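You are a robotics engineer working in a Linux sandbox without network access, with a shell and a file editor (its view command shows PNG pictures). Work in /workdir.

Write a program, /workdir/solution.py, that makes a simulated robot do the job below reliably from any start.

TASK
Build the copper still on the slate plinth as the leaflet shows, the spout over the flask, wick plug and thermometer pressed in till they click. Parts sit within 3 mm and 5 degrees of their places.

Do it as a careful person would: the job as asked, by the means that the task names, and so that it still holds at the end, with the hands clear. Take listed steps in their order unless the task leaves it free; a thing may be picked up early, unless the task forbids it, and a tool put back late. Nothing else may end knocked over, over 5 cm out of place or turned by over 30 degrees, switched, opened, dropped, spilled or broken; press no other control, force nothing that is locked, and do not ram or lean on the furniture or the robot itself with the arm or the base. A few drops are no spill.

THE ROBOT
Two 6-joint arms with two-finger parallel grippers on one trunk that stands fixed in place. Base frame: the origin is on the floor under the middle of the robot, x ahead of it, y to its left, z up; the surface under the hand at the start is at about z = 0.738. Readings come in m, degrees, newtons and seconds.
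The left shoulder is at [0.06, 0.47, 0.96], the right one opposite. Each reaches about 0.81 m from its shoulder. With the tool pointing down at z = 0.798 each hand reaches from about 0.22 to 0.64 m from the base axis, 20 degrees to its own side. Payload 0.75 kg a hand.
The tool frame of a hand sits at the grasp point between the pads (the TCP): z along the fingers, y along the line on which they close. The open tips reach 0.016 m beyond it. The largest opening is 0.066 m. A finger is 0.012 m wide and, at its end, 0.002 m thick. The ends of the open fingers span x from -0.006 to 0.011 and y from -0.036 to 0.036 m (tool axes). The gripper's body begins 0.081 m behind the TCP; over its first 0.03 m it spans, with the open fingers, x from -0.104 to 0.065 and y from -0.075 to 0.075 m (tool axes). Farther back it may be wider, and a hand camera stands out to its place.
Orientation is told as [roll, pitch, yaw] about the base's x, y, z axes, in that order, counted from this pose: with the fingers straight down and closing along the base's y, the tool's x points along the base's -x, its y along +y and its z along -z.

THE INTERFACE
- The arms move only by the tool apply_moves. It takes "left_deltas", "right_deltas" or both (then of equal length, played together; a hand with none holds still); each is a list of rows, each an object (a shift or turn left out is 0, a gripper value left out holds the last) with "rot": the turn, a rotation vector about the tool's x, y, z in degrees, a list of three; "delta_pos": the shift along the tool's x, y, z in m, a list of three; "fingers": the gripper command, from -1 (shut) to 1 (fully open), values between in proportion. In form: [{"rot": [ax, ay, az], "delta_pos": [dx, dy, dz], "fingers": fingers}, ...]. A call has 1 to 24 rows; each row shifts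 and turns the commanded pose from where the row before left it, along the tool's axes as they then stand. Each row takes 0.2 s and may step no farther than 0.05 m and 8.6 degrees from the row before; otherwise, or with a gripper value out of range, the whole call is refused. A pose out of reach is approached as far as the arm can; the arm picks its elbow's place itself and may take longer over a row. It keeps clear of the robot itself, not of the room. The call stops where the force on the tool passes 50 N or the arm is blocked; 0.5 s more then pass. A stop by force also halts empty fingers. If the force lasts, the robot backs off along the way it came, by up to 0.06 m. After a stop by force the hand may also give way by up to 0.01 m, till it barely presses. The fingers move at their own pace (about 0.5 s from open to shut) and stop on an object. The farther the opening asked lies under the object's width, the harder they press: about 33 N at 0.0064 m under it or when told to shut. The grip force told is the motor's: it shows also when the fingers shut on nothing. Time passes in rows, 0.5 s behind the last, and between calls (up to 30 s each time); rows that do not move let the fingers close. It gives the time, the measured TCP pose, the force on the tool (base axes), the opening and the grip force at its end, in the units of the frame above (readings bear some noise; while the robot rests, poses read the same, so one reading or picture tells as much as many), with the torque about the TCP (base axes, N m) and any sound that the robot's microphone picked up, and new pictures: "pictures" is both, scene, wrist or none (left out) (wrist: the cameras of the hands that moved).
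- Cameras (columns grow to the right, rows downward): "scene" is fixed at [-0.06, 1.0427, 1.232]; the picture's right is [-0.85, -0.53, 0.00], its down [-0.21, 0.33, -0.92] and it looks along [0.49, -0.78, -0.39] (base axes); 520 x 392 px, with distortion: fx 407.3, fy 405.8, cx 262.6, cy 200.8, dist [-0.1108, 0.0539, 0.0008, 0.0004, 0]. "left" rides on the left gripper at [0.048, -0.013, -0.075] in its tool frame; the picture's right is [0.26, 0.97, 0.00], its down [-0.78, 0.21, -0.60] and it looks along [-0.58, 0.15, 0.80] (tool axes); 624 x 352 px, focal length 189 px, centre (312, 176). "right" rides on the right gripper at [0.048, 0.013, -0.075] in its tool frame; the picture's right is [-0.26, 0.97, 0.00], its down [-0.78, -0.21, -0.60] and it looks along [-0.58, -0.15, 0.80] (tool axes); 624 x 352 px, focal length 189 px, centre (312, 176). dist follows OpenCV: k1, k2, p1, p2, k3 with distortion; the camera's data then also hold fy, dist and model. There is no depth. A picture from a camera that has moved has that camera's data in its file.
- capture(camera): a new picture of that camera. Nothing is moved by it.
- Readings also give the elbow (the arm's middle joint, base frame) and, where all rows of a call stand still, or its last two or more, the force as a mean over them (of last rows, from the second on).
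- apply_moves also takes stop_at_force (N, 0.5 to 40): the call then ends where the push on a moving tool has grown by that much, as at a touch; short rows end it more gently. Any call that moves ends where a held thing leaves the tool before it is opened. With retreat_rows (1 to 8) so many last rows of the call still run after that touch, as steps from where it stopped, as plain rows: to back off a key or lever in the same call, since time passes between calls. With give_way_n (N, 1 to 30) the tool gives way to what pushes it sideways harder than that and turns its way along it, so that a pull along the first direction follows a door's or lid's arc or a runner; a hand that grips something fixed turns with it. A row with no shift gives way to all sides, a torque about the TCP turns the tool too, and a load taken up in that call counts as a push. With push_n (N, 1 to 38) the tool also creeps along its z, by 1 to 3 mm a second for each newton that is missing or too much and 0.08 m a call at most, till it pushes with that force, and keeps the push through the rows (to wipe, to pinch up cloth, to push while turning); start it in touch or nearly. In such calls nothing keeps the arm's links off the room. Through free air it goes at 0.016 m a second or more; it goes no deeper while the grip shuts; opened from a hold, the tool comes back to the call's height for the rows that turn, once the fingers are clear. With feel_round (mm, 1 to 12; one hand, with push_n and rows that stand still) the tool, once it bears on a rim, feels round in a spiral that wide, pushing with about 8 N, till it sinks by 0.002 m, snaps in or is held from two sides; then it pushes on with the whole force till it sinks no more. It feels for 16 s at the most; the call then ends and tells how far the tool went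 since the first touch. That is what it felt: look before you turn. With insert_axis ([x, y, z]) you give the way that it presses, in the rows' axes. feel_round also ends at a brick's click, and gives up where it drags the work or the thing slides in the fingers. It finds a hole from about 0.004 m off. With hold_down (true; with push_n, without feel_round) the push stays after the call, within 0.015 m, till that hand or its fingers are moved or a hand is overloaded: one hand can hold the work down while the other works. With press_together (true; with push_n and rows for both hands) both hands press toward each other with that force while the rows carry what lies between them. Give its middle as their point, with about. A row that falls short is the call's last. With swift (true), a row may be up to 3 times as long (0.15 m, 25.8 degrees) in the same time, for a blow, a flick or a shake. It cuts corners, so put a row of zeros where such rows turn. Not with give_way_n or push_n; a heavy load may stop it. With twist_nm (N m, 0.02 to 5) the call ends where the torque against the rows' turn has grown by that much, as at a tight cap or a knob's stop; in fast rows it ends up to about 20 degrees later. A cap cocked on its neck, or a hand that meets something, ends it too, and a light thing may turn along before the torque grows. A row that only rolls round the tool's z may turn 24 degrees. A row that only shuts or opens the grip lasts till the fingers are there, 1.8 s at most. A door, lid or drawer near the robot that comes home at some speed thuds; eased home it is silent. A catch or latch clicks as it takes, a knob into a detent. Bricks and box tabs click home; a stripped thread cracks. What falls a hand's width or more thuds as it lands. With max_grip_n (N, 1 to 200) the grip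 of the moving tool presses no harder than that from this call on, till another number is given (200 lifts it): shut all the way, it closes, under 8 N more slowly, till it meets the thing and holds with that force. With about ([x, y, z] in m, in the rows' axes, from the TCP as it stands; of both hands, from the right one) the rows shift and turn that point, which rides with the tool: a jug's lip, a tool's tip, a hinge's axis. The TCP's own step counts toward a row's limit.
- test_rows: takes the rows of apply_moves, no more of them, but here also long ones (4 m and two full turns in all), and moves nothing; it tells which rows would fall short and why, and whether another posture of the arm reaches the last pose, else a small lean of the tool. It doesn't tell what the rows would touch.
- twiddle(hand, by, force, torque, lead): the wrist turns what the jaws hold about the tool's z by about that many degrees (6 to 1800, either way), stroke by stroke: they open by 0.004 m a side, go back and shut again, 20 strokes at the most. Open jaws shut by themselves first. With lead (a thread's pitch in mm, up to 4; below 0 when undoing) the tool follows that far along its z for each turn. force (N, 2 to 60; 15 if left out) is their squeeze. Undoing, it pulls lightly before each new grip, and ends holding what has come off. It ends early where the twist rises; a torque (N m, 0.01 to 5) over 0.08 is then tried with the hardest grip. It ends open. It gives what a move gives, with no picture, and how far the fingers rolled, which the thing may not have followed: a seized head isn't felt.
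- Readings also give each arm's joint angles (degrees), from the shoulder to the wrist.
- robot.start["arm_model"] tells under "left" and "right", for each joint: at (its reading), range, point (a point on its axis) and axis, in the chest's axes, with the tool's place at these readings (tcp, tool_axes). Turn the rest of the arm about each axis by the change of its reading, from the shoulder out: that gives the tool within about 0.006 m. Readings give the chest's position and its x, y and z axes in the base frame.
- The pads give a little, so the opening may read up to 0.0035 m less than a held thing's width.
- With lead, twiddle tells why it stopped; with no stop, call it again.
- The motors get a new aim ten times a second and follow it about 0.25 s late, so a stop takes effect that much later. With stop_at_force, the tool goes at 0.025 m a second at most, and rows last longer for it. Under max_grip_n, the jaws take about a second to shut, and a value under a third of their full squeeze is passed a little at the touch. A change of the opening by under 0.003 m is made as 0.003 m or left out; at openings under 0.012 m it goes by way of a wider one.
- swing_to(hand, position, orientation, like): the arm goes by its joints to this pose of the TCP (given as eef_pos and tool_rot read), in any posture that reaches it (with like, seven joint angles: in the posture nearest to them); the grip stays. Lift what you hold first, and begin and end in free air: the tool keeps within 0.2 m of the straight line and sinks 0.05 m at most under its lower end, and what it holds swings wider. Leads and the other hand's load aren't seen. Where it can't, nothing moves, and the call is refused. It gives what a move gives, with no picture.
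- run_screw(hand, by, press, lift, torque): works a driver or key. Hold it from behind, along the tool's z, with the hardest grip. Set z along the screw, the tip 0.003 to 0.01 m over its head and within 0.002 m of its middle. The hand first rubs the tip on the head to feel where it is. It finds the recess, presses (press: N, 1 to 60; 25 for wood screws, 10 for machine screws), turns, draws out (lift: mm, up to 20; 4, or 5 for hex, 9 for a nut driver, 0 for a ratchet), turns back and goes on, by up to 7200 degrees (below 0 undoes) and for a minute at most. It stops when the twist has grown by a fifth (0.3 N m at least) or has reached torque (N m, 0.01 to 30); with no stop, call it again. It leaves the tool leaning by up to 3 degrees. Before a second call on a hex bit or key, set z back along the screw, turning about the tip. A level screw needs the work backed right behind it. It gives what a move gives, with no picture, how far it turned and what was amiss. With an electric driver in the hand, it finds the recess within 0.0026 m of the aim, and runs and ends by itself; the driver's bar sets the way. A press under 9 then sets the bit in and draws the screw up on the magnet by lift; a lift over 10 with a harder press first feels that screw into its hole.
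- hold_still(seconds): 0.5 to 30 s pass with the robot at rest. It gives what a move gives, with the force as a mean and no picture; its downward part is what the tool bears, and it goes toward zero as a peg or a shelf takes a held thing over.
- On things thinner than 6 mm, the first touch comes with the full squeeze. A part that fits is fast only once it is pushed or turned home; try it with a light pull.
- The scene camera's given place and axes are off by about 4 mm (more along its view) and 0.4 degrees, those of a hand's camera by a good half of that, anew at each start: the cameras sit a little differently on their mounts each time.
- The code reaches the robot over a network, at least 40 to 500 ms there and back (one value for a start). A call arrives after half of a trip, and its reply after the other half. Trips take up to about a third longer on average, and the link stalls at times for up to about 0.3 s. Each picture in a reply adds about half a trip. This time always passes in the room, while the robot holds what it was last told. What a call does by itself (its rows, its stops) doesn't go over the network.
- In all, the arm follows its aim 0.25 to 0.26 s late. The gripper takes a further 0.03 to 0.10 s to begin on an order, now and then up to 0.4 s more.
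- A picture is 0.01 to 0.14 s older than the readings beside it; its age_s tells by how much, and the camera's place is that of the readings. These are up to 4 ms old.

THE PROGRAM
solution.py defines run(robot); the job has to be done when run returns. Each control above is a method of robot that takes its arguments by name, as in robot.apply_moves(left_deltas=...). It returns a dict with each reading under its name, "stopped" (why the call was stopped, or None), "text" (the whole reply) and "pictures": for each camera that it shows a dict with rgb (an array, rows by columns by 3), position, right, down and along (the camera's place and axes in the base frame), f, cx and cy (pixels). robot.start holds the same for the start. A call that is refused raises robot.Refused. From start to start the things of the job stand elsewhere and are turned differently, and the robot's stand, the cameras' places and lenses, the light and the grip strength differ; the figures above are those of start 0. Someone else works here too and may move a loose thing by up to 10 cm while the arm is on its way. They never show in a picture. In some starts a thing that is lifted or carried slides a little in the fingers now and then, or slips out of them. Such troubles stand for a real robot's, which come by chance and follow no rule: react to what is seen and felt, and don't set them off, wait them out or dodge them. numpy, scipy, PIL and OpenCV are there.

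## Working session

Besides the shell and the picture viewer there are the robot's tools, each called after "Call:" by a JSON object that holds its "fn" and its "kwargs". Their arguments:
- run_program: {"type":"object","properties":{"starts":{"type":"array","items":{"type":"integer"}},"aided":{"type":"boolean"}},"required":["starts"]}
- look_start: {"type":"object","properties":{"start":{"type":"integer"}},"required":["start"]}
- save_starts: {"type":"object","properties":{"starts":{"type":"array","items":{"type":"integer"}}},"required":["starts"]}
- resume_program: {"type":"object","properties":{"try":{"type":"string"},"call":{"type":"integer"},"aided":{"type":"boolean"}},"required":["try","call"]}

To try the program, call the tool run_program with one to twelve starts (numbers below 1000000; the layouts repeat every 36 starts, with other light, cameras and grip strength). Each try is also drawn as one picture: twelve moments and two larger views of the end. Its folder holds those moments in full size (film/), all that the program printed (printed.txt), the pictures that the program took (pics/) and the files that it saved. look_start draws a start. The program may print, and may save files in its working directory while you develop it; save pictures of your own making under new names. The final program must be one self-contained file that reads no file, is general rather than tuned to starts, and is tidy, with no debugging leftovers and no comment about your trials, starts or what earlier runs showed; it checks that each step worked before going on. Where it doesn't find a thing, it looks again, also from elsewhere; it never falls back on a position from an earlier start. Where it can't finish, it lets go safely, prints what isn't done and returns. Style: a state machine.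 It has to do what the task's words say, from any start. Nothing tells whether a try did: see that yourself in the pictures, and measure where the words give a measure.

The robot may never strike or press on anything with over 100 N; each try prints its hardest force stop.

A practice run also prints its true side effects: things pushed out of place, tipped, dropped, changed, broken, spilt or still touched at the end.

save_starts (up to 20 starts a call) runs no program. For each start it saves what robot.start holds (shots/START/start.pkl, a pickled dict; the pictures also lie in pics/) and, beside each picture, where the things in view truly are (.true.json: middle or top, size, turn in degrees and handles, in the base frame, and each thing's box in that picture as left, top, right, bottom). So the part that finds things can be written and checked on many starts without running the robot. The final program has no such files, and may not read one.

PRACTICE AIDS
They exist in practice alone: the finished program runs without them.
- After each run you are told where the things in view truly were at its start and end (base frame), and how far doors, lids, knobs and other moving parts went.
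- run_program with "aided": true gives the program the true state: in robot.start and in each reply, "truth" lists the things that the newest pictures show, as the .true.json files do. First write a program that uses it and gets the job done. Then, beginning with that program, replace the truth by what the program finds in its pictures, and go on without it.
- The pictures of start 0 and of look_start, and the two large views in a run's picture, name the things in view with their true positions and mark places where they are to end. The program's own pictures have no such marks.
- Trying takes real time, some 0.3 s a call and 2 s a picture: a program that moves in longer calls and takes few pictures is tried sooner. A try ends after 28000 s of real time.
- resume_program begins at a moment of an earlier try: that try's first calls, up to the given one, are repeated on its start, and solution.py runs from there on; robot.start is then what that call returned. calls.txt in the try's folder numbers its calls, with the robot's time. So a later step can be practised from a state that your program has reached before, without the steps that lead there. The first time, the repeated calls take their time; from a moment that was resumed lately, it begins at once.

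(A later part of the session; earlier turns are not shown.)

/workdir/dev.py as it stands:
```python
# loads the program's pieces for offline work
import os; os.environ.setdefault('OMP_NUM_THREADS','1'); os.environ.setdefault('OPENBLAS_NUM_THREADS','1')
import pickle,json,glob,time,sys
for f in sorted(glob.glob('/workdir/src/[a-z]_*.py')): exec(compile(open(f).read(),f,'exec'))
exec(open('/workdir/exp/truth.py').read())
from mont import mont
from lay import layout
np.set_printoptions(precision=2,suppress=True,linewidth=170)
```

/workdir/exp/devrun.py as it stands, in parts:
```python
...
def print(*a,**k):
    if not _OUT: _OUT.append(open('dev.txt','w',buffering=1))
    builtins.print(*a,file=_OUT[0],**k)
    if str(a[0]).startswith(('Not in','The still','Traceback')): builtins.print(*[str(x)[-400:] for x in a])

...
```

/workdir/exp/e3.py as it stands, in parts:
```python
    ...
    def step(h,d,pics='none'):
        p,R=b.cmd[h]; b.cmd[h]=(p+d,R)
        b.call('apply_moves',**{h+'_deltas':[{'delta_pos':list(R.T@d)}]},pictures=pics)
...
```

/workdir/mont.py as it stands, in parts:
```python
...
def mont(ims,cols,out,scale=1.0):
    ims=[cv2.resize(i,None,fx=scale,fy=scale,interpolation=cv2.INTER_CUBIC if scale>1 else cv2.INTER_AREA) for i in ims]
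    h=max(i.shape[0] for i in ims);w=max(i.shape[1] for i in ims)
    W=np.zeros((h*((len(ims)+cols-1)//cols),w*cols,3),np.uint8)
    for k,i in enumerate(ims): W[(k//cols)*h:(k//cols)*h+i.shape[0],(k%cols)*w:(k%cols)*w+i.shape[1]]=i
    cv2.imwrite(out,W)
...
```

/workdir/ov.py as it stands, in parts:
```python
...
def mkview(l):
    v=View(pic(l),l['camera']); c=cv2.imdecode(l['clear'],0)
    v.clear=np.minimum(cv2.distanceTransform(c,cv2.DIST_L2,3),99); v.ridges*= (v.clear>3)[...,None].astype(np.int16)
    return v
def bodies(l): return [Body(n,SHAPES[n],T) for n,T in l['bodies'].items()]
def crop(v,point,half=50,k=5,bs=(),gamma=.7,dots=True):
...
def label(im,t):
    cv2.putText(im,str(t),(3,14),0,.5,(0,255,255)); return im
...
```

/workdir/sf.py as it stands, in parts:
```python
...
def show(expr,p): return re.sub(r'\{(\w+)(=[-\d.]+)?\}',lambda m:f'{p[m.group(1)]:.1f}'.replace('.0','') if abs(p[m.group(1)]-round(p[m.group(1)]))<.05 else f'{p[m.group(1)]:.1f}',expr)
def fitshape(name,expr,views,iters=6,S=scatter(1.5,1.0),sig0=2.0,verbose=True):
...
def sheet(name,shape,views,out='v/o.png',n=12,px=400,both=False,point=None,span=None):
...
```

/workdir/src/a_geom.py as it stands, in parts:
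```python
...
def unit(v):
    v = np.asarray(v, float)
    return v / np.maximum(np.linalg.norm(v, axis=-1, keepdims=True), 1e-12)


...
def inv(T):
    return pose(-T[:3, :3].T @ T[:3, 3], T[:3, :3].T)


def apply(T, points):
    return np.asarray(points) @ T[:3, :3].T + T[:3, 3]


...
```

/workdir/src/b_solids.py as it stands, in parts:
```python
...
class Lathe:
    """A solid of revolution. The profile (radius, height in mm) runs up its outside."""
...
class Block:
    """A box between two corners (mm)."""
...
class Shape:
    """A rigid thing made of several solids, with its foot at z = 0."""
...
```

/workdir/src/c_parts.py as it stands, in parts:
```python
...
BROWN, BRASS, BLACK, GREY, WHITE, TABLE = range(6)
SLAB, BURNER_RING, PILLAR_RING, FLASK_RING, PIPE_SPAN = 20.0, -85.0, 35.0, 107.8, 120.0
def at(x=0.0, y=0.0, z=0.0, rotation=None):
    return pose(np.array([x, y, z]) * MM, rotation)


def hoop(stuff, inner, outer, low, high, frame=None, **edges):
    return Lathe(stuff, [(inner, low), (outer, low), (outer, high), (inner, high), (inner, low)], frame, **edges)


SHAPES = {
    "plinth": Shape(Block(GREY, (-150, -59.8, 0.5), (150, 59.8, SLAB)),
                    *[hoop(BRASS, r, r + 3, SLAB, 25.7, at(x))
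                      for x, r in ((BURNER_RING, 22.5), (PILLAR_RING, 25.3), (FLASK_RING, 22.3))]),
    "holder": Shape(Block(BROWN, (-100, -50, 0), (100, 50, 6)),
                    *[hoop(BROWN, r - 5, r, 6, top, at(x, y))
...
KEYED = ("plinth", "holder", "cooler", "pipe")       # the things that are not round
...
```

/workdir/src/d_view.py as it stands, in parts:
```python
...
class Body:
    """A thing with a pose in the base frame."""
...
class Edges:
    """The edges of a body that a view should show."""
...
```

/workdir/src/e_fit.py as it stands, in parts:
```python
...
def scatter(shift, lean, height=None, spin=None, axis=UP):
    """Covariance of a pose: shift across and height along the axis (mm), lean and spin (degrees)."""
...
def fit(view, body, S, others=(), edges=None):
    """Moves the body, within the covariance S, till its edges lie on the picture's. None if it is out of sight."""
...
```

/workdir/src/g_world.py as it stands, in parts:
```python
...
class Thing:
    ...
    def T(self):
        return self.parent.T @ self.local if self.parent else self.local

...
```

```bash
cd /workdir && cat > t17.py <<'E'
from ov import *
np.set_printoptions(precision=1,suppress=True,linewidth=170)
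run=sys.argv[1]; names=sys.argv[2].split(','); ns=[int(a) for a in sys.argv[3:]]
ims=[]
for n in ns:
    l=pickle.load(open(f'runs/{run}/looks/{n:04d}.pkl','rb')); v=mkview(l); bs=bodies(l)
    print(n,l['hand'],l['state'],'cam',l['camera'][:3,3]*1e3,'dir',l['camera'][:3,2])
    nb=list(bs)
    for name in names:
        b=[b for b in bs if b.name==name][0]; o=[x for x in bs if x is not b]
        out=[]
        for S in (scatter(.05,.05),scatter(1,.3),scatter(3,1),scatter(3,1)):
            m=fit(v,b,S,o)
            out.append(m and f'{m.support:.2f}/{m.count} {m.step[:3]*1e3}{np.degrees(m.step[3:])}')
        print('  ',name,b.T[:3,3]*1e3,*out)
        if m: nb=[m.body if x.name==name else x for x in nb]
    p=[b for b in bs if b.name==names[0]][0].middle
    ims+= [label(crop(v,p,130,3,bs),n),crop(v,p,130,3,nb)]
mont(ims,2,'v/o.png')
E
python t17.py 023_start64 burner,wick,plinth,pillar 300 301
```

```text
300 right align cam [ 610.4 -275.   793.1] dir [0.8 0.4 0.4]
   burner [ 696.3 -229.4  764. ] 0.35/188 [-0.  0.  0.][-0.  0.  0.] 0.37/178 [0.5 0.4 0.1][-0.3  0.4  0. ] 0.37/169 [ 1.   0.7 -0.2][-1.9  3.1 -0. ] 0.37/167 [ 1.   0.7 -0.2][-1.8  3.1 -0. ]
   wick [ 696.1 -229.2  802. ] 0.47/91 [ 0. -0. -0.][-0. -0. -0.] 0.46/88 [0.3 0.1 0. ][-0.1 -0.  -0. ] 0.45/88 [0.7 0.4 0.1][-0.5  0.1 -0. ] 0.43/85 [ 0.4  0.2 -0. ][-0.5  0.1 -0. ]
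   plinth [ 642.4 -162.5  743.9] 0.39/251 [-0. -0. -0.][ 0.1 -0.  -0. ] 0.39/241 [-0.3 -0.4  0.1][ 0.2 -0.  -0. ] 0.39/242 [-0.5 -0.6  0.2][ 0.2 -0.   0.1] 0.39/242 [-0.5 -0.6  0.2][ 0.2 -0.   0.1]
   pillar [ 621.3 -134.8  763.9] 0.50/148 [ 0.  0. -0.][ 0. -0.  0.] 0.55/146 [0.1 0.3 0. ][ 0.  -0.3  0. ] 0.57/142 [0.1 0.3 0. ][ 0.1 -0.4  0. ] 0.56/143 [ 0.1  0.2 -0. ][ 0.1 -0.4  0. ]
301 left align cam [525.2 -24.7 988.1] dir [ 0.2 -0.8 -0.6]
   burner [ 696.4 -229.5  763.9] 0.28/64 [ 0. -0.  0.][ 0.  0. -0.] 0.29/67 [ 0.1 -0.6  0.4][ 0.   0.1 -0. ] 0.32/67 [-0.1 -1.8  0.4][ 0.1  0.3 -0. ] 0.30/68 [-0.  -1.7  0.2][ 0.1  0.4 -0. ]
   wick [ 696.1 -229.2  801.9] None None None None
   plinth [ 642.4 -162.5  743.8] 0.51/505 [-0.1  0.1 -0. ][-0.  -0.   0.1] 0.54/493 [-0.3  0.2 -0. ][-0.3  0.1  0. ] 0.57/484 [-0.3  0.2  0.6][-1.   0.8 -0. ] 0.56/488 [-0.3  0.2  0.6][-1.   0.9 -0. ]
   pillar [ 621.4 -134.9  763.8] 0.53/290 [-0.  0. -0.][-0. -0. -0.] 0.52/290 [-0.1  0.1  0.1][-0.2 -0.1 -0. ] 0.53/287 [-0.2  0.1  0.3][-0.3 -0.1 -0. ] 0.53/288 [-0.2  0.1  0.4][-0.3 -0.1 -0. ]
```

View /workdir/v/o.png

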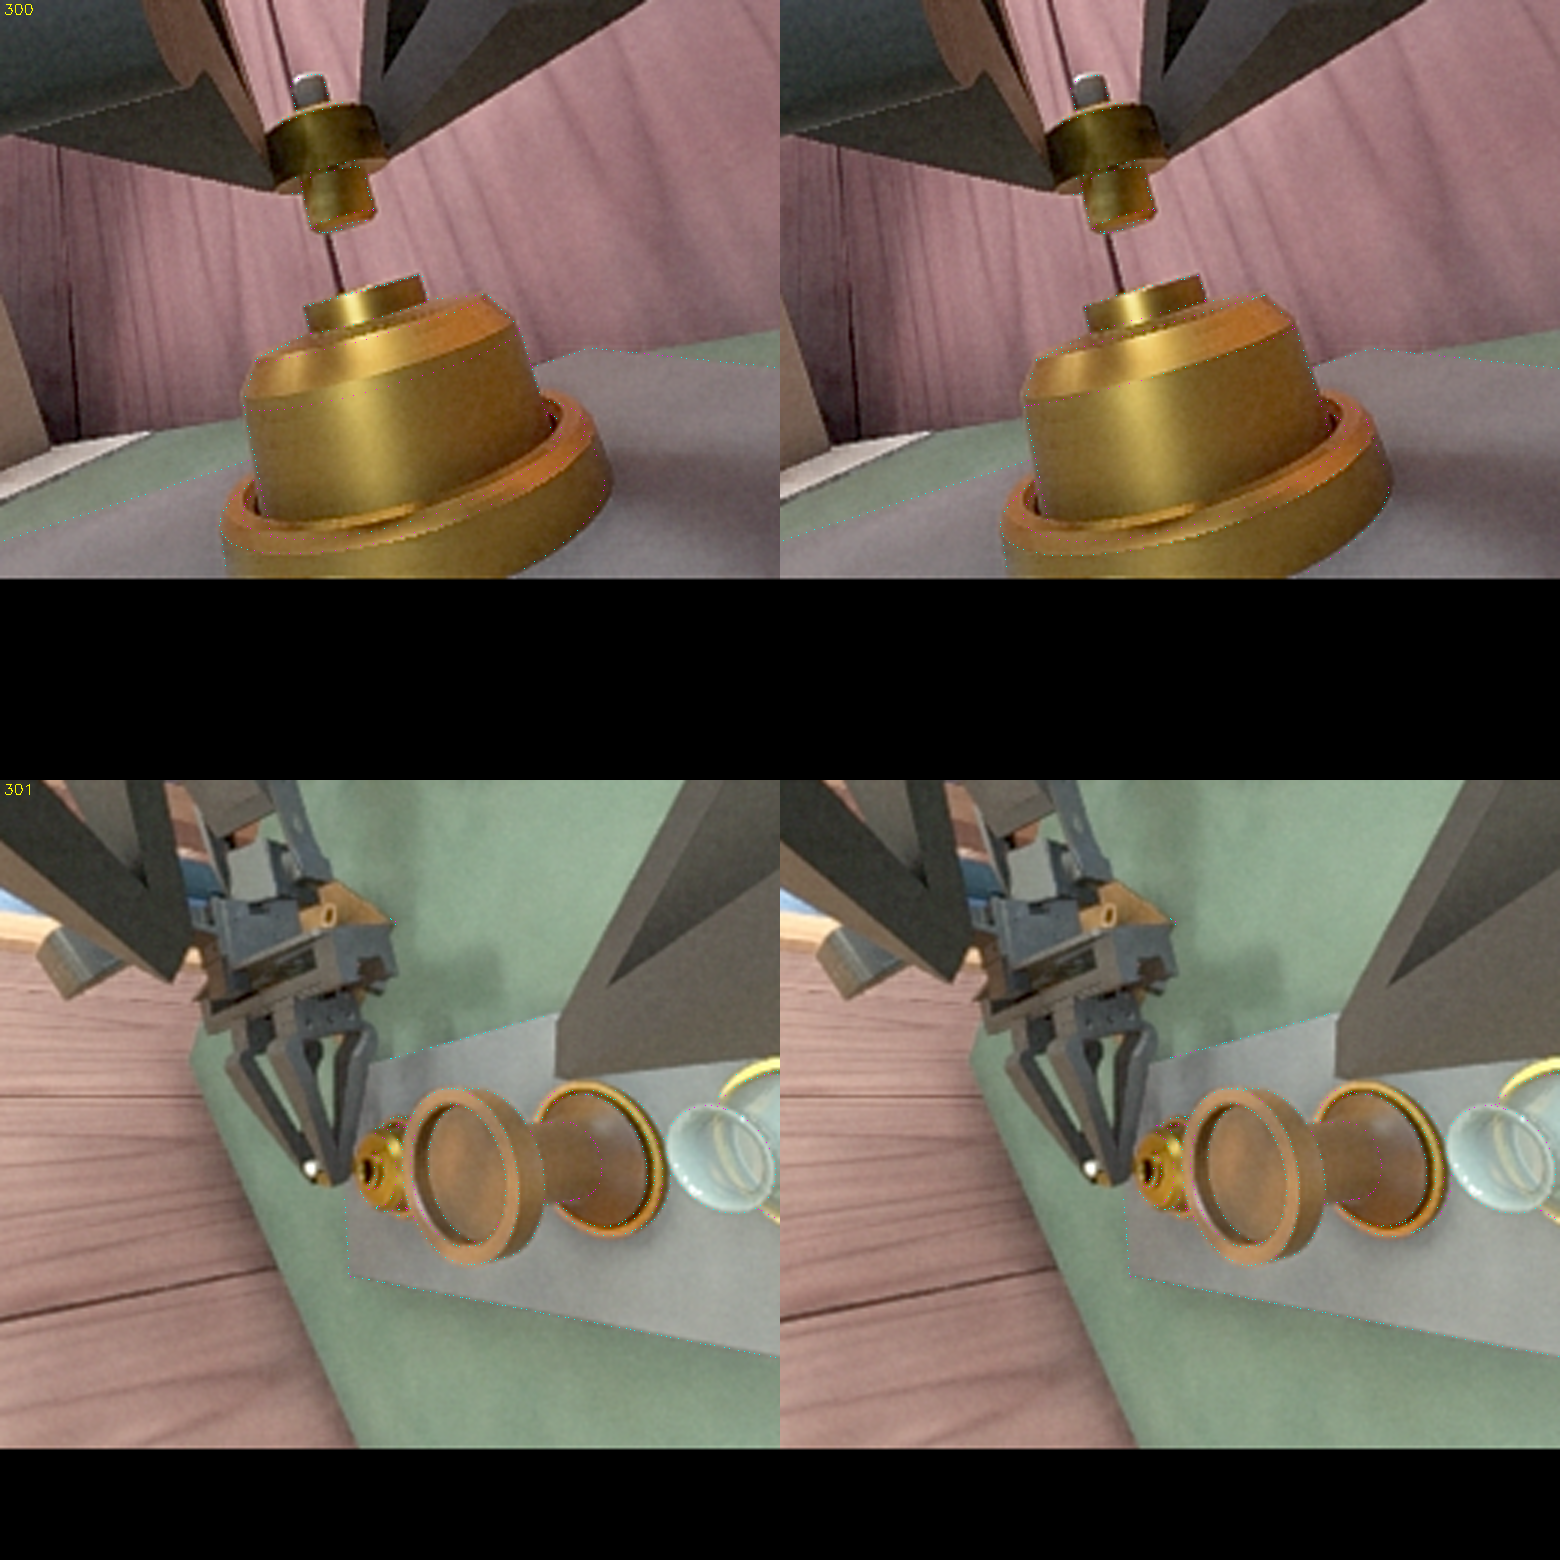

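```bash
cd /workdir && python - <<'E'
import json,glob
t=json.load(open(glob.glob('shots/0/pics/*scene*.true.json')[0]))
t=t if isinstance(t,list) else t.get('things',t)
for x in t: print(x['name'],x.get('size'))
E
cat > /tmp/z.py <<'E'
from ov import *
l=pickle.load(open('runs/023_start64/looks/0300.pkl','rb')); v=mkview(l); bs=bodies(l)
p=[b for b in bs if b.name=='burner'][0].middle+[0,0,.017]
cv2.imwrite('v/o.png',crop(v,p,100,8,bs,gamma=.55)[:,200:1400])
E
PYTHONPATH=. python /tmp/z.py; sed -n 1,200p src/b_solids.py | head -120
```

```text
slate plinth [0.3, 0.12, 0.027]
brass burner [0.042, 0.042, 0.028]
black stove ring [0.06, 0.06, 0.058]
copper boiler [0.084, 0.084, 0.08]
brass sieve [0.045, 0.045, 0.035]
copper column [0.052, 0.052, 0.05]
onion dome [0.06, 0.06, 0.064]
wooden pillar [0.052, 0.052, 0.082]
copper cooler [0.106, 0.061, 0.083]
cooling coil [0.053, 0.053, 0.094]
receiving flask [0.042, 0.042, 0.062]
swan neck pipe [0.137, 0.018, 0.082]
wick plug [0.019, 0.019, 0.026]
round thermometer [0.032, 0.032, 0.027]
knurled spindle [0.026, 0.026, 0.085]
black hand wheel [0.058, 0.058, 0.016]


# ---------------------------------------------------------------- solids

def curve(*points, pieces=4):
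    """A smooth run of profile points through the given ones."""
    points = np.array(points, float)
    s = np.r_[0, np.cumsum(np.linalg.norm(np.diff(points, axis=0), axis=1))]
    return CubicSpline(s, points)(np.linspace(0, s[-1], pieces * (len(points) - 1) + 1)).tolist()


def box_distance(points, low, high):
    out = np.maximum(low - points, points - high)
    return np.linalg.norm(np.maximum(out, 0), axis=-1) + np.minimum(out.max(-1), 0)


class Lathe:
    """A solid of revolution. The profile (radius, height in mm) runs up its outside."""

    def __init__(self, colour, profile, frame=None, rims=True, limbs=True):
        self.colour, self.frame = colour, np.eye(4) if frame is None else frame
        p = np.array(profile, float) * MM
        self.start, self.run = p[:-1], np.diff(p, axis=0)
        normal = unit(self.run[:, ::-1] * [1, -1])
        closed = np.allclose(p[0], p[-1])
        before = np.vstack([normal[-1 if closed else 0], normal])
        after = np.vstack([normal, normal[0 if closed else -1]])
        sharp = (before * after).sum(1) < math.cos(math.radians(28))
        mean = unit(before + after)
        points, normals = [], []
        for i, run in enumerate(self.run):
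            count = max(1, int(np.linalg.norm(run) / (0.7 * MM)))
            s = (np.arange(count)[:, None] + 0.5) / count
            a, b = (normal[i] if sharp[k] else mean[k] for k in (i, i + 1))
            if np.linalg.norm(run) > 6 * MM:
                a = b = normal[i]
            points.append(p[i] + s * run)
            normals.append(unit(a + s * (b - a)))
        self.skin, self.skin_normal = np.vstack(points), np.vstack(normals)
        self.limbs = limbs
        creases = [np.zeros((0, 9))]
        for i in np.flatnonzero(sharp[:len(p) - closed]) if rims else ():
            a = np.linspace(0, 2 * np.pi, max(24, int(p[i, 0] * 4.5 / MM)), endpoint=False)
            c, s, o = np.cos(a), np.sin(a), np.ones_like(a)
            creases.append(np.c_[p[i, 0] * c, p[i, 0] * s, p[i, 1] * o, -s, c, 0 * o,
                                 mean[i, 0] * c, mean[i, 0] * s, mean[i, 1] * o])
        self.creases = np.vstack(creases)

    def limb(self, eye):
        """Points where the smooth surface turns away from the eye, with their normals."""
        (r, z), (nr, nz) = self.skin.T, self.skin_normal.T
        with np.errstate(all="ignore"):
            c = (r - nz * (eye[2] - z) / nr) / math.hypot(eye[0], eye[1])
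        k = np.flatnonzero((np.abs(c) < 1) & (nr > 0) & self.limbs)
        a = math.atan2(eye[1], eye[0]) + np.r_[np.arccos(c[k]), -np.arccos(c[k])]
        k = np.r_[k, k]
        return (np.c_[r[k] * np.cos(a), r[k] * np.sin(a), z[k]],
                np.c_[nr[k] * np.cos(a), nr[k] * np.sin(a), nz[k]])

    def hit(self, eye, rays):
        """How far along each ray the solid is met (inf where it is missed)."""
        dz = np.where(np.abs(rays[:, 2:]) < 1e-5, 1e-5, rays[:, 2:])
        t0, t1 = (self.start[:, 1] - eye[2]) / dz, self.run[:, 1] / dz
        dd, od = (rays[:, :2] ** 2).sum(1, keepdims=True), rays[:, :2] @ eye[:2, None]
        r0, dr = self.start[:, 0], self.run[:, 0]
        a = dd * t1 * t1 - dr * dr
        b = t1 * (dd * t0 + od) - r0 * dr
        c = t0 * (dd * t0 + 2 * od) + eye[:2] @ eye[:2] - r0 * r0
        best = np.full(len(rays), np.inf)
        with np.errstate(all="ignore"):
            root = np.sqrt(b * b - a * c)
            for s in ((-b - root) / a, (-b + root) / a):
                t = t0 + s * t1
                best = np.minimum(best, np.where((s >= 0) & (s <= 1) & (t > 0), t, np.inf).min(1))
        return best

    def distance(self, points):
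        """Distance from the surface, below zero inside."""
        r = np.hypot(points[:, :1], points[:, 1:2]) - self.start[:, 0]
        z = points[:, 2:] - self.start[:, 1]
        dr, dz = self.run.T
        s = np.clip((r * dr + z * dz) / (dr * dr + dz * dz), 0, 1)
        crossed = ((z > 0) != (z > dz)) & ((r * dz - z * dr) * dz < 0)
        return np.hypot(r - s * dr, z - s * dz).min(1) * np.where(crossed.sum(1) % 2, -1, 1)

    def cloud(self, spacing):
        """Points spread over the surface, with their normals."""
        out = []
        stride = max(1, int(spacing / (0.7 * MM)))
        for (r, z), (nr, nz) in zip(self.skin[::stride], self.skin_normal[::stride]):
            a = np.linspace(0, 2 * np.pi, max(4, int(2 * np.pi * r / spacing)), endpoint=False) + z * 500
            out.append(np.c_[r * np.cos(a), r * np.sin(a), z + 0 * a, nr * np.cos(a), nr * np.sin(a), nz + 0 * a])
        return np.vstack(out)


class Block:
    """A box between two corners (mm)."""

    def __init__(self, colour, low, high, frame=None, edges=(0, 1, 2)):
        self.colour, self.frame = colour, np.eye(4) if frame is None else frame
        self.low, self.high = np.array(low, float) * MM, np.array(high, float) * MM
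        creases = [np.zeros((0, 9))]
        for k in edges:
            i, j = (k + 1) % 3, (k + 2) % 3
            count = max(2, int((self.high[k] - self.low[k]) / (1.5 * MM)))
            for si in (-1, 1):
                for sj in (-1, 1):
                    e = np.zeros((count, 9))
                    e[:, k] = np.linspace(self.low[k], self.high[k], count + 2)[1:-1]
                    e[:, i] = (self.high if si > 0 else self.low)[i]
                    e[:, j] = (self.high if sj > 0 else self.low)[j]
                    e[:, 3 + k], e[:, 6 + i], e[:, 6 + j] = 1, si * 0.707, sj * 0.707
                    creases.append(e)
        self.creases = np.vstack(creases)

    def limb(self, eye):
        return np.zeros((0, 3)), np.zeros((0, 3))

    def hit(self, eye, rays):
        with np.errstate(all="ignore"):Traceback (most recent call last):
  File "/tmp/z.py", line 1, in <module>
    from ov import *
  File "/workdir/ov.py", line 1, in <module>
    from dev import *
  File "/workdir/dev.py", line 4, in <module>
    for f in sorted(glob.glob('/workdir/src/[a-z]_*.py')): exec(compile(open(f).read(),f,'exec'))
                                                           ~~~~^^^^^^^^^^^^^^^^^^^^^^^^^^^^^^^^^^
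  File "/workdir/src/a_geom.py", line 7, in <module>
    import cv2
ModuleNotFoundError: No module named 'cv2'
```

View /workdir/v/o.png

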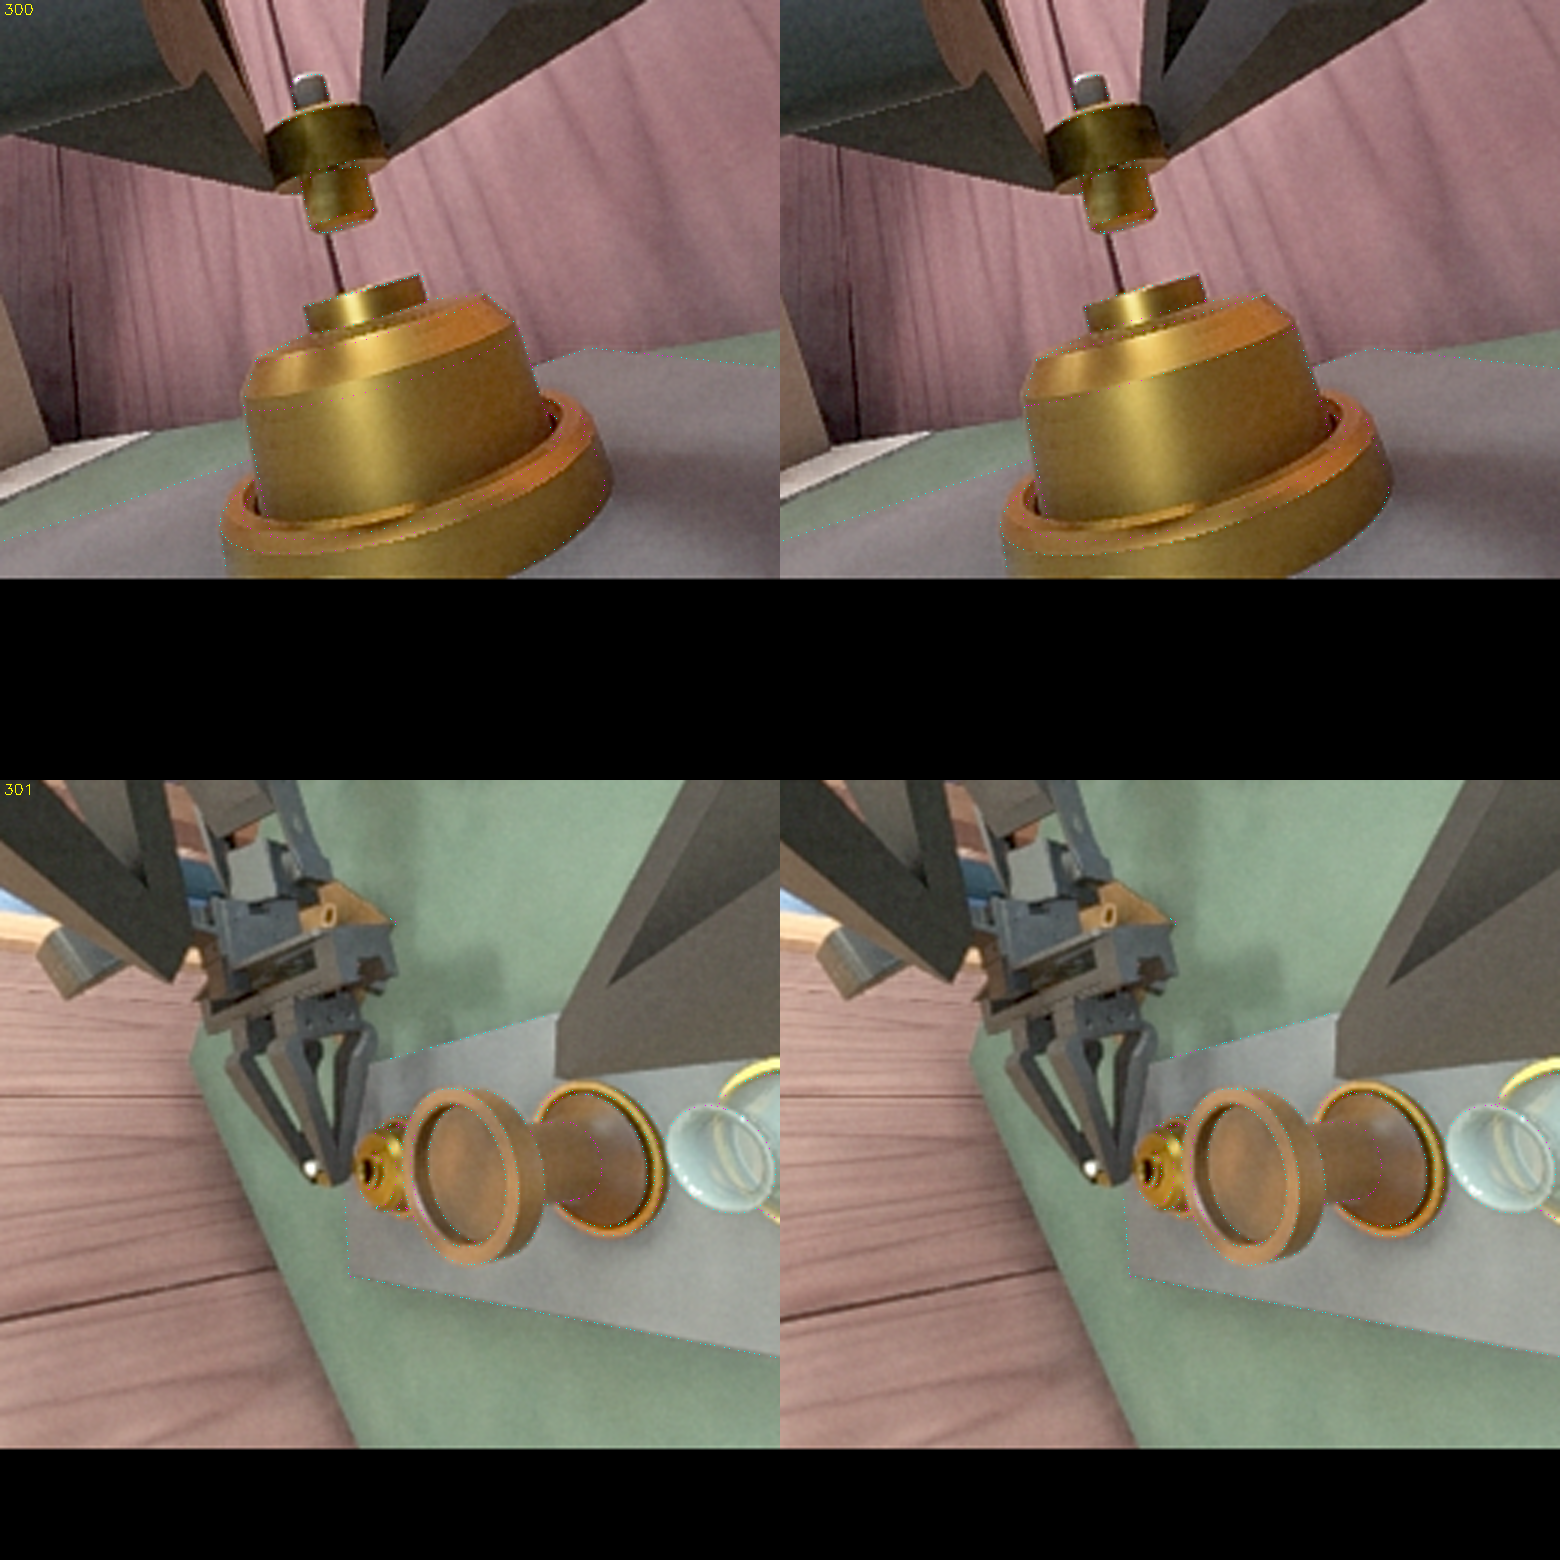

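```bash
cd /workdir && cat > z.py <<'E'
from ov import *
l=pickle.load(open('runs/023_start64/looks/0300.pkl','rb')); v=mkview(l); bs=bodies(l)
p=[b for b in bs if b.name=='burner'][0].middle+[0,0,.017]
cv2.imwrite('v/o.png',crop(v,p,100,7,bs,gamma=.55)[:1300,250:1300])
E
python z.py
```

```text
(no output)
```

View /workdir/v/o.png

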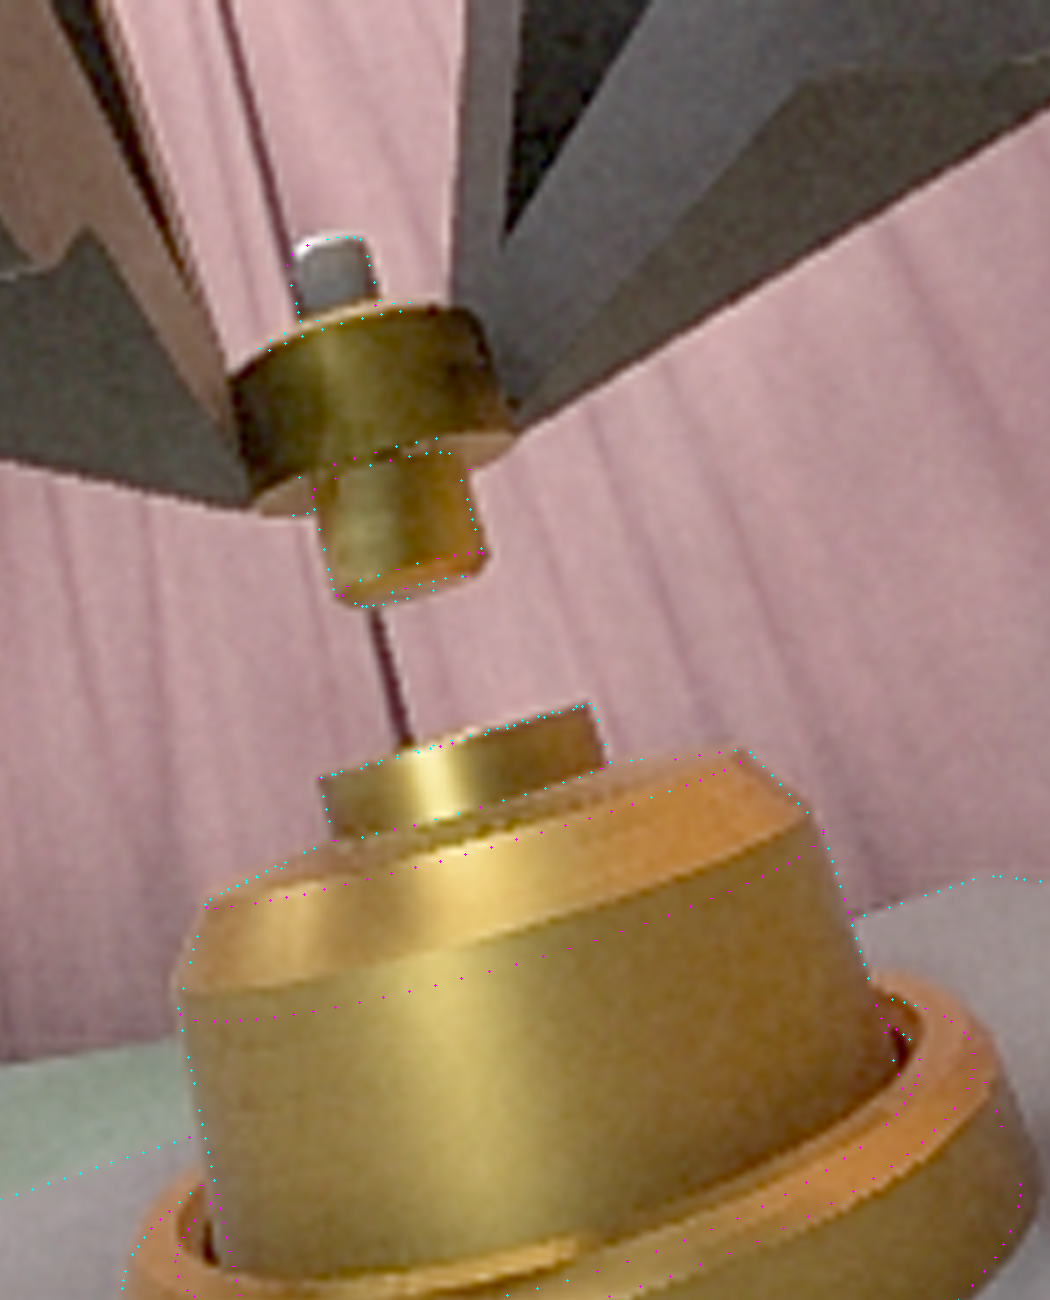

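```bash
cd /workdir && cat sf.py | head -70; grep -n "def resting_poses" -A22 src/i_find.py; ls runs | tail -30 | tr '\n' ' '; df -h . | tail -1
```

```text
# parametric shape fitting over logged looks
from ov import *
import re
def gather(runs,name,maxd=0.3,mincount=40,states=None,every=1,skip=lambda r,l:False):
    out=[]
    for r in runs:
      for f in sorted(glob.glob(f'runs/{r}*/looks')):
        last={}
        for l in looks(f.split('/')[1]):
            if name not in l['bodies'] or (states and l['state'] not in states) or skip(f,l): continue
            T=l['bodies'][name]; rel=inv(l['camera'])@T; mid=apply(rel,SHAPES[name].middle)
            if np.linalg.norm(mid)>maxd or mid[2]<0.02 and name!='plinth': continue
            if any(np.linalg.norm(rel[:3,3]-o[:3,3])<.008 and angle_between(rel[:3,2],o[:3,2])<4 for o in last.get(l['hand'],[])): continue
            v=mkview(l); bs=[b for b in bodies(l) if b.name!=name]
            if len(Edges(v,Body(name,SHAPES[name],T),bs))<mincount: continue
            last.setdefault(l['hand'],[]).append(rel)
            out.append([v,T.copy(),bs,T.copy(),(f.split('/')[1][:3],l['n'])])
    return out[::every]
def parse(expr):
    """numbers written as [name=value] are free; a later [name] repeats it"""
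    p={k:float(v) for k,v in re.findall(r'\{(\w+)=([-\d.]+)\}',expr)}
    code=re.sub(r'\{(\w+)(=[-\d.]+)?\}',r'p["\1"]',expr)
    return p,(lambda p: eval(code,globals()|{'p':p}))
def show(expr,p): return re.sub(r'\{(\w+)(=[-\d.]+)?\}',lambda m:f'{p[m.group(1)]:.1f}'.replace('.0','') if abs(p[m.group(1)]-round(p[m.group(1)]))<.05 else f'{p[m.group(1)]:.1f}',expr)
def fitshape(name,expr,views,iters=6,S=scatter(1.5,1.0),sig0=2.0,verbose=True):
    p,fn=parse(expr); keys=list(p); p0=np.array([p[k] for k in keys]); x=p0.copy(); prior=np.linalg.inv(S)
    for it in range(iters):
        p=dict(zip(keys,x)); shape=fn(p); ds=[fn(p|{k:p[k]+.3}) for k in keys]
        H=np.eye(len(x))/sig0**2; g=-(x-p0)/sig0**2; sup=[]; sigma=[1.4,1.1,.9,.7][min(it,3)]
        for w in views:
            v,T,bs,T0,_=w
            m=fit(v,Body(name,shape,T0),S,bs)
            if m is None or m.support<.25: continue
            w[1]=m.body.T; e=Edges(v,m.body,bs)
            if len(e)<20: continue
            sup.append(m.support); B=inv(m.body.T); eye=apply(B,v.camera[:3,3]); P=apply(B,e.points); A=e.across@m.body.T[:3,:3]
            Jp=np.zeros((len(e),len(x)))
            for k,d in enumerate(ds):
                q,a,_=d.outline(eye); dist,i=cKDTree(np.c_[q,a*.001]).query(np.c_[P,A*.001])
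                Jp[:,k]=np.clip(((q[i]-P)*(A+a[i])/2).sum(1)/.3,-1.5e-3,1.5e-3)*e.gain*(dist<.002)
            J=e.jacobian(m.body.middle); off,wt=e.peaks(v,3.5); wt=wt*np.exp(-.5*(off/sigma)**2); wt/=(wt.sum(1,keepdims=True)+.15)*3*sigma**2
            W=wt.sum(1); r=(wt*off).sum(1)
            Hpp=J.T@(J*W[:,None])+prior; Hpx=J.T@(Jp*W[:,None]); gp=J.T@r-prior@m.step
            H+=Jp.T@(Jp*W[:,None])-Hpx.T@np.linalg.solve(Hpp,Hpx); g+=Jp.T@r-Hpx.T@np.linalg.solve(Hpp,gp)
        x=x+np.clip(1.4*np.linalg.solve(H,g),-1,1)
        if verbose and it in(0,iters-1): print(name,it,len(sup),'support %.3f'%np.mean(sup))
    sd=np.sqrt(np.diag(np.linalg.inv(H))); p=dict(zip(keys,x))
    print('  ',' '.join(f'{k}={a:.2f}({s:.2f})' for k,a,s in zip(keys,x,sd)))
    return fn(p),p
def sheet(name,shape,views,out='v/o.png',n=12,px=400,both=False,point=None,span=None):
    ims=[]
    for v,T,bs,_,tag in [views[i] for i in np.linspace(0,len(views)-1,min(n,len(views))).astype(int)]:
        b=Body(name,shape,T); c=b.middle if point is None else apply(T,point); d=max(apply(inv(v.camera),c)[2],.03)
        half=int(np.clip(v.f*(span or shape.radius)/d*1.15,14,170)); k=px/(2*half)
        for dots in ([False,True] if both else [True]):
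            im=crop(v,c,half,k,[],dots=False)[::-1,::-1].copy()
            if dots:
                e=Edges(v,b,bs,cell=1.6); x,y=np.round(v.pixels(apply(inv(v.camera),c))).astype(int)
                for (a,cc),q in zip((e.uv-[x-half,y-half]+.5)*k-.5,e.support(v)): cv2.circle(im,(int(round(a)),int(round(cc))),1,(255,255,0) if q>.4 else (255,0,255),-1)
            ims.append(label(im[::-1,::-1].copy(),tag))
    mont(ims,1600//px,out)
67:def resting_poses(name):
68-    """The poses in which a thing stays put on a level top, with its weight over the origin; upright first."""
69-    shape, keyed = SHAPES[name], name in KEYED
70-    points = np.vstack([shape.points, shape.creases[:, :3]])
71-    if keyed:
72-        z, a = np.linspace(-1, 1, 2000), np.arange(2000) * 2.39996
73-    else:
74-        z, a = -np.cos(np.radians(np.arange(181))), np.zeros(181)
75-    downs = np.c_[np.sqrt(1 - z * z) * np.cos(a), np.sqrt(1 - z * z) * np.sin(a), z]
76-    lowest = np.array([(points @ down).max() for down in downs])
77-    height = lowest - downs @ shape.weight
78-    stable = height <= [height[downs @ down > (0.93 if keyed else 0.995)].min() for down in downs]
79-    poses = [pose(lowest[k] * UP, turn_between(downs[k], -UP)) for k in np.flatnonzero(stable | (z == -1))]
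80-    return [shifted(T, -apply(T, shape.weight) * [1, 1, 0]) for T in poses]
81-
82-
83-def upright(T):
84-    return T[2, 2] > 0.98
85-
86-
87-def spins_of(name, rest):
88-    """The turns about the upright in which a resting thing looks different."""
89-    return np.arange(0, 360, 8 if name in KEYED else 18 if abs(rest[2, 2]) < 0.98 else 360)
017_start52 017_start53 017_start55 017_start57 017_start60 017_start67 018_start0 018_start12 018_start5 018_start9 019_start1 019_start11 019_start14 019_start23 019_start33 019_start8 020_start45 020_start48 020_start49 021_start38 021_start46 021_start48 021_start57 021_start64 022_start46 023_start38 023_start53 023_start57 023_start64 023_start67 /dev/vda        252G  5.9G   76G   8% /
```

```bash
cd /workdir && cat > s4.py <<'E'
from sf import *
IDX='cache/lookidx.pkl'
def index():
    old=pickle.load(open(IDX,'rb')) if os.path.exists(IDX) else {}
    for f in sorted(glob.glob('runs/019*/looks/*.pkl')+glob.glob('runs/0[2-9]*/looks/*.pkl')):
        if f not in old:
            l=pickle.load(open(f,'rb')); old[f]={k:l[k] for k in('camera','bodies','state','step','hand','n')}
    pickle.dump(old,open(IDX,'wb')); return old
def pick(name,n=70,maxd=.24,point=None,mincount=40):
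    I=index(); c=[]
    for f,l in I.items():
        if name not in l['bodies']: continue
        T=l['bodies'][name]; mid=SHAPES[name].middle if point is None else point; m=apply(inv(l['camera'])@T,mid); d=np.linalg.norm(m)
        if d>maxd or m[2]<.03 or abs(m[0]/m[2])>1.3 or abs(m[1]/m[2])>.75: continue
        e=apply(inv(T),l['camera'][:3,3])-mid
        c.append((f,np.r_[math.asin(e[2]/d)*3,math.log(d)*1.5,hash(f.split('/')[1])%97/400,(e[:2]/d if name in KEYED else [])]))
    X=np.array([x for _,x in c]); D=np.full(len(X),9.); out=[]
    while len(out)<n and D.max()>0:
        i=int(np.argmax(D)); l=pickle.load(open(c[i][0],'rb')); v=mkview(l); T=l['bodies'][name]; bs=[b for b in bodies(l) if b.name!=name]; D[i]=0
        if len(Edges(v,Body(name,SHAPES[name],T),bs))<mincount: continue
        D=np.minimum(D,np.linalg.norm(X-X[i],axis=1)); out.append([v,T.copy(),bs,T.copy(),(c[i][0].split('/')[1][-2:],l['n'])])
    out.sort(key=lambda w: unit(apply(inv(w[1]),w[0].camera[:3,3])-SHAPES[name].middle)[2])
    return out
X=dict(
burner="Shape(Lathe(BRASS,[(0,0),({r=21},0),({r},{a=19}),({b=18},{c=23}),({n=9.5},{d=24}),({n},28),({e=7.2},28),({h=5.8},{g=26.8}),({h},16),(0,16)]))",
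plinth="Shape(Block(GREY,(-150,-{w=59.8},{z=0.5}),(150,{w},SLAB)),*[Lathe(BRASS,[(r,SLAB),(r+{t=4},SLAB),(r+{t},{a=26}),(r+{b=3},{h=27}),(r+{c=1.2},{h}),(r,{d=25.5}),(r,SLAB)],at(x)) for x,r in ((-85,{r1=22.3}),(35,{r2=25.3}),({x=107.8},{r3=22.3}))])",
wick="Shape(Lathe(BRASS,[(0,0),({a=3.8},0),({s=5.4},{b=1.2}),({s},{c=8.3}),(9.5,{c}),(9.5,{d=17.4}),({e=8},{f=18.6}),(0,{f})]),Lathe(WHITE,[(0,{f}),({w=3.1},{f}),({w},{g=25}),({k=2.2},26),(0,26)]),spacing=1.5)",
)
if __name__=='__main__':
    for name in sys.argv[1:]:
        V=pick(name,point=np.array([-.085,0,.025]) if name=='plinth' else None)
        print(name,'now %.3f'%np.mean([m.support for m in (fit(v,Body(name,SHAPES[name],T),scatter(1.5,1),bs) for v,T,bs,_,_ in V) if m and m.support>.25]))
        sh,p=fitshape(name,X[name],V); print(show(X[name],p)); sheet(name,sh,V,f'v/s_{name}.png',n=8,both=True,px=330,**(dict(point=np.array([-.085,0,.025]),span=.027) if name=='plinth' else {}))
E
python -c "from s4 import *; print(len(index()))"; (python s4.py burner wick > o1.txt 2>&1 &  python s4.py plinth > o2.txt 2>&1; wait); cat o1.txt o2.txt
```

```text
1590
burner now 0.552
burner 0 70 support 0.548
burner 5 70 support 0.587
   r=21.03(0.03) a=18.23(0.05) b=18.24(0.03) c=22.75(0.04) n=9.61(0.03) d=24.00(0.05) e=6.81(0.03) h=6.03(0.03) g=26.50(0.06)
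Shape(Lathe(BRASS,[(0,0),(21,0),(21,18.2),(18.2,22.8),(9.6,24),(9.6,28),(6.8,28),(6,26.5),(6,16),(0,16)]))
wick now 0.496
wick 0 67 support 0.476
wick 5 67 support 0.508
   a=3.53(0.47) s=5.38(0.05) b=0.93(0.12) c=8.34(0.11) d=17.43(0.10) e=8.05(0.04) f=18.70(0.11) w=3.18(0.03) g=25.97(0.11) k=2.19(2.00)
Shape(Lathe(BRASS,[(0,0),(3.5,0),(5.4,0.9),(5.4,8.3),(9.5,8.3),(9.5,17.4),(8.1,18.7),(0,18.7)]),Lathe(WHITE,[(0,18.7),(3.2,18.7),(3.2,26),(2.2,26),(0,26)]),spacing=1.5)
Traceback (most recent call last):
  File "/workdir/s4.py", line 31, in <module>
    V=pick(name,point=np.array([-.085,0,.025]) if name=='plinth' else None)
  File "/workdir/s4.py", line 10, in pick
    I=index(); c=[]
  File "/workdir/s4.py", line 4, in index
    old=pickle.load(open(IDX,'rb')) if os.path.exists(IDX) else {}
        ~~~~~~~~~~~^^^^^^^^^^^^^^^^
_pickle.UnpicklingError: pickle data was truncated
```

```bash
cd /workdir && sed -i "s/    pickle.dump(old,open(IDX,'wb')); return old/    if len(old)>n0: pickle.dump(old,open(IDX,'wb'))\n    return old/; s/^    for f in sorted(glob.glob('runs\/019/    n0=len(old)\n&/" s4.py && python s4.py plinth
```

```text
plinth now 0.549
plinth 0 70 support 0.484
plinth 5 70 support 0.544
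   w=59.76(0.03) z=0.07(0.06) t=2.56(0.03) a=26.08(0.04) b=2.91(0.03) h=26.74(0.02) c=-0.24(0.03) d=25.43(2.00) r1=22.92(0.03) r2=25.28(0.03) x=108.26(0.08) r3=22.58(0.05)
Shape(Block(GREY,(-150,-59.8,0.1),(150,59.8,SLAB)),*[Lathe(BRASS,[(r,SLAB),(r+2.6,SLAB),(r+2.6,26.1),(r+2.9,26.7),(r+-0.2,26.7),(r,25.4),(r,SLAB)],at(x)) for x,r in ((-85,22.9),(35,25.3),(108.3,22.6))])
```

```bash
cd /workdir && cat > z.py <<'E'
from s4 import *
V=pick('plinth',point=np.array([-.085,0,.025]),maxd=.17,n=50)
print('now %.3f'%np.mean([m.support for m in (fit(v,Body('plinth',SHAPES['plinth'],T),scatter(1.5,1),bs) for v,T,bs,_,_ in V) if m and m.support>.25]))
for x in ("Shape(Block(GREY,(-150,-59.8,0.2),(150,59.8,SLAB)),*[hoop(BRASS,r,r+{t=3.2},SLAB,{h=26.7},at(x)) for x,r in ((-85,{r1=22.6}),(35,{r2=25.3}),({x=108},{r3=22.5}))])",):
    sh,p=fitshape('plinth',x,V); print(show(x,p))
sheet('plinth',sh,V,'v/o.png',n=6,both=True,px=400,point=np.array([-.085,0,.025]),span=.027)
E
python z.py
```

```text
now 0.551
plinth 0 50 support 0.551
plinth 5 50 support 0.576
   t=3.17(0.02) h=25.30(0.03) r1=22.78(0.02) r2=24.85(0.03) x=108.51(0.10) r3=22.18(0.05)
Shape(Block(GREY,(-150,-59.8,0.2),(150,59.8,SLAB)),*[hoop(BRASS,r,r+3.2,SLAB,25.3,at(x)) for x,r in ((-85,22.8),(35,24.8),(108.5,22.2))])
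```

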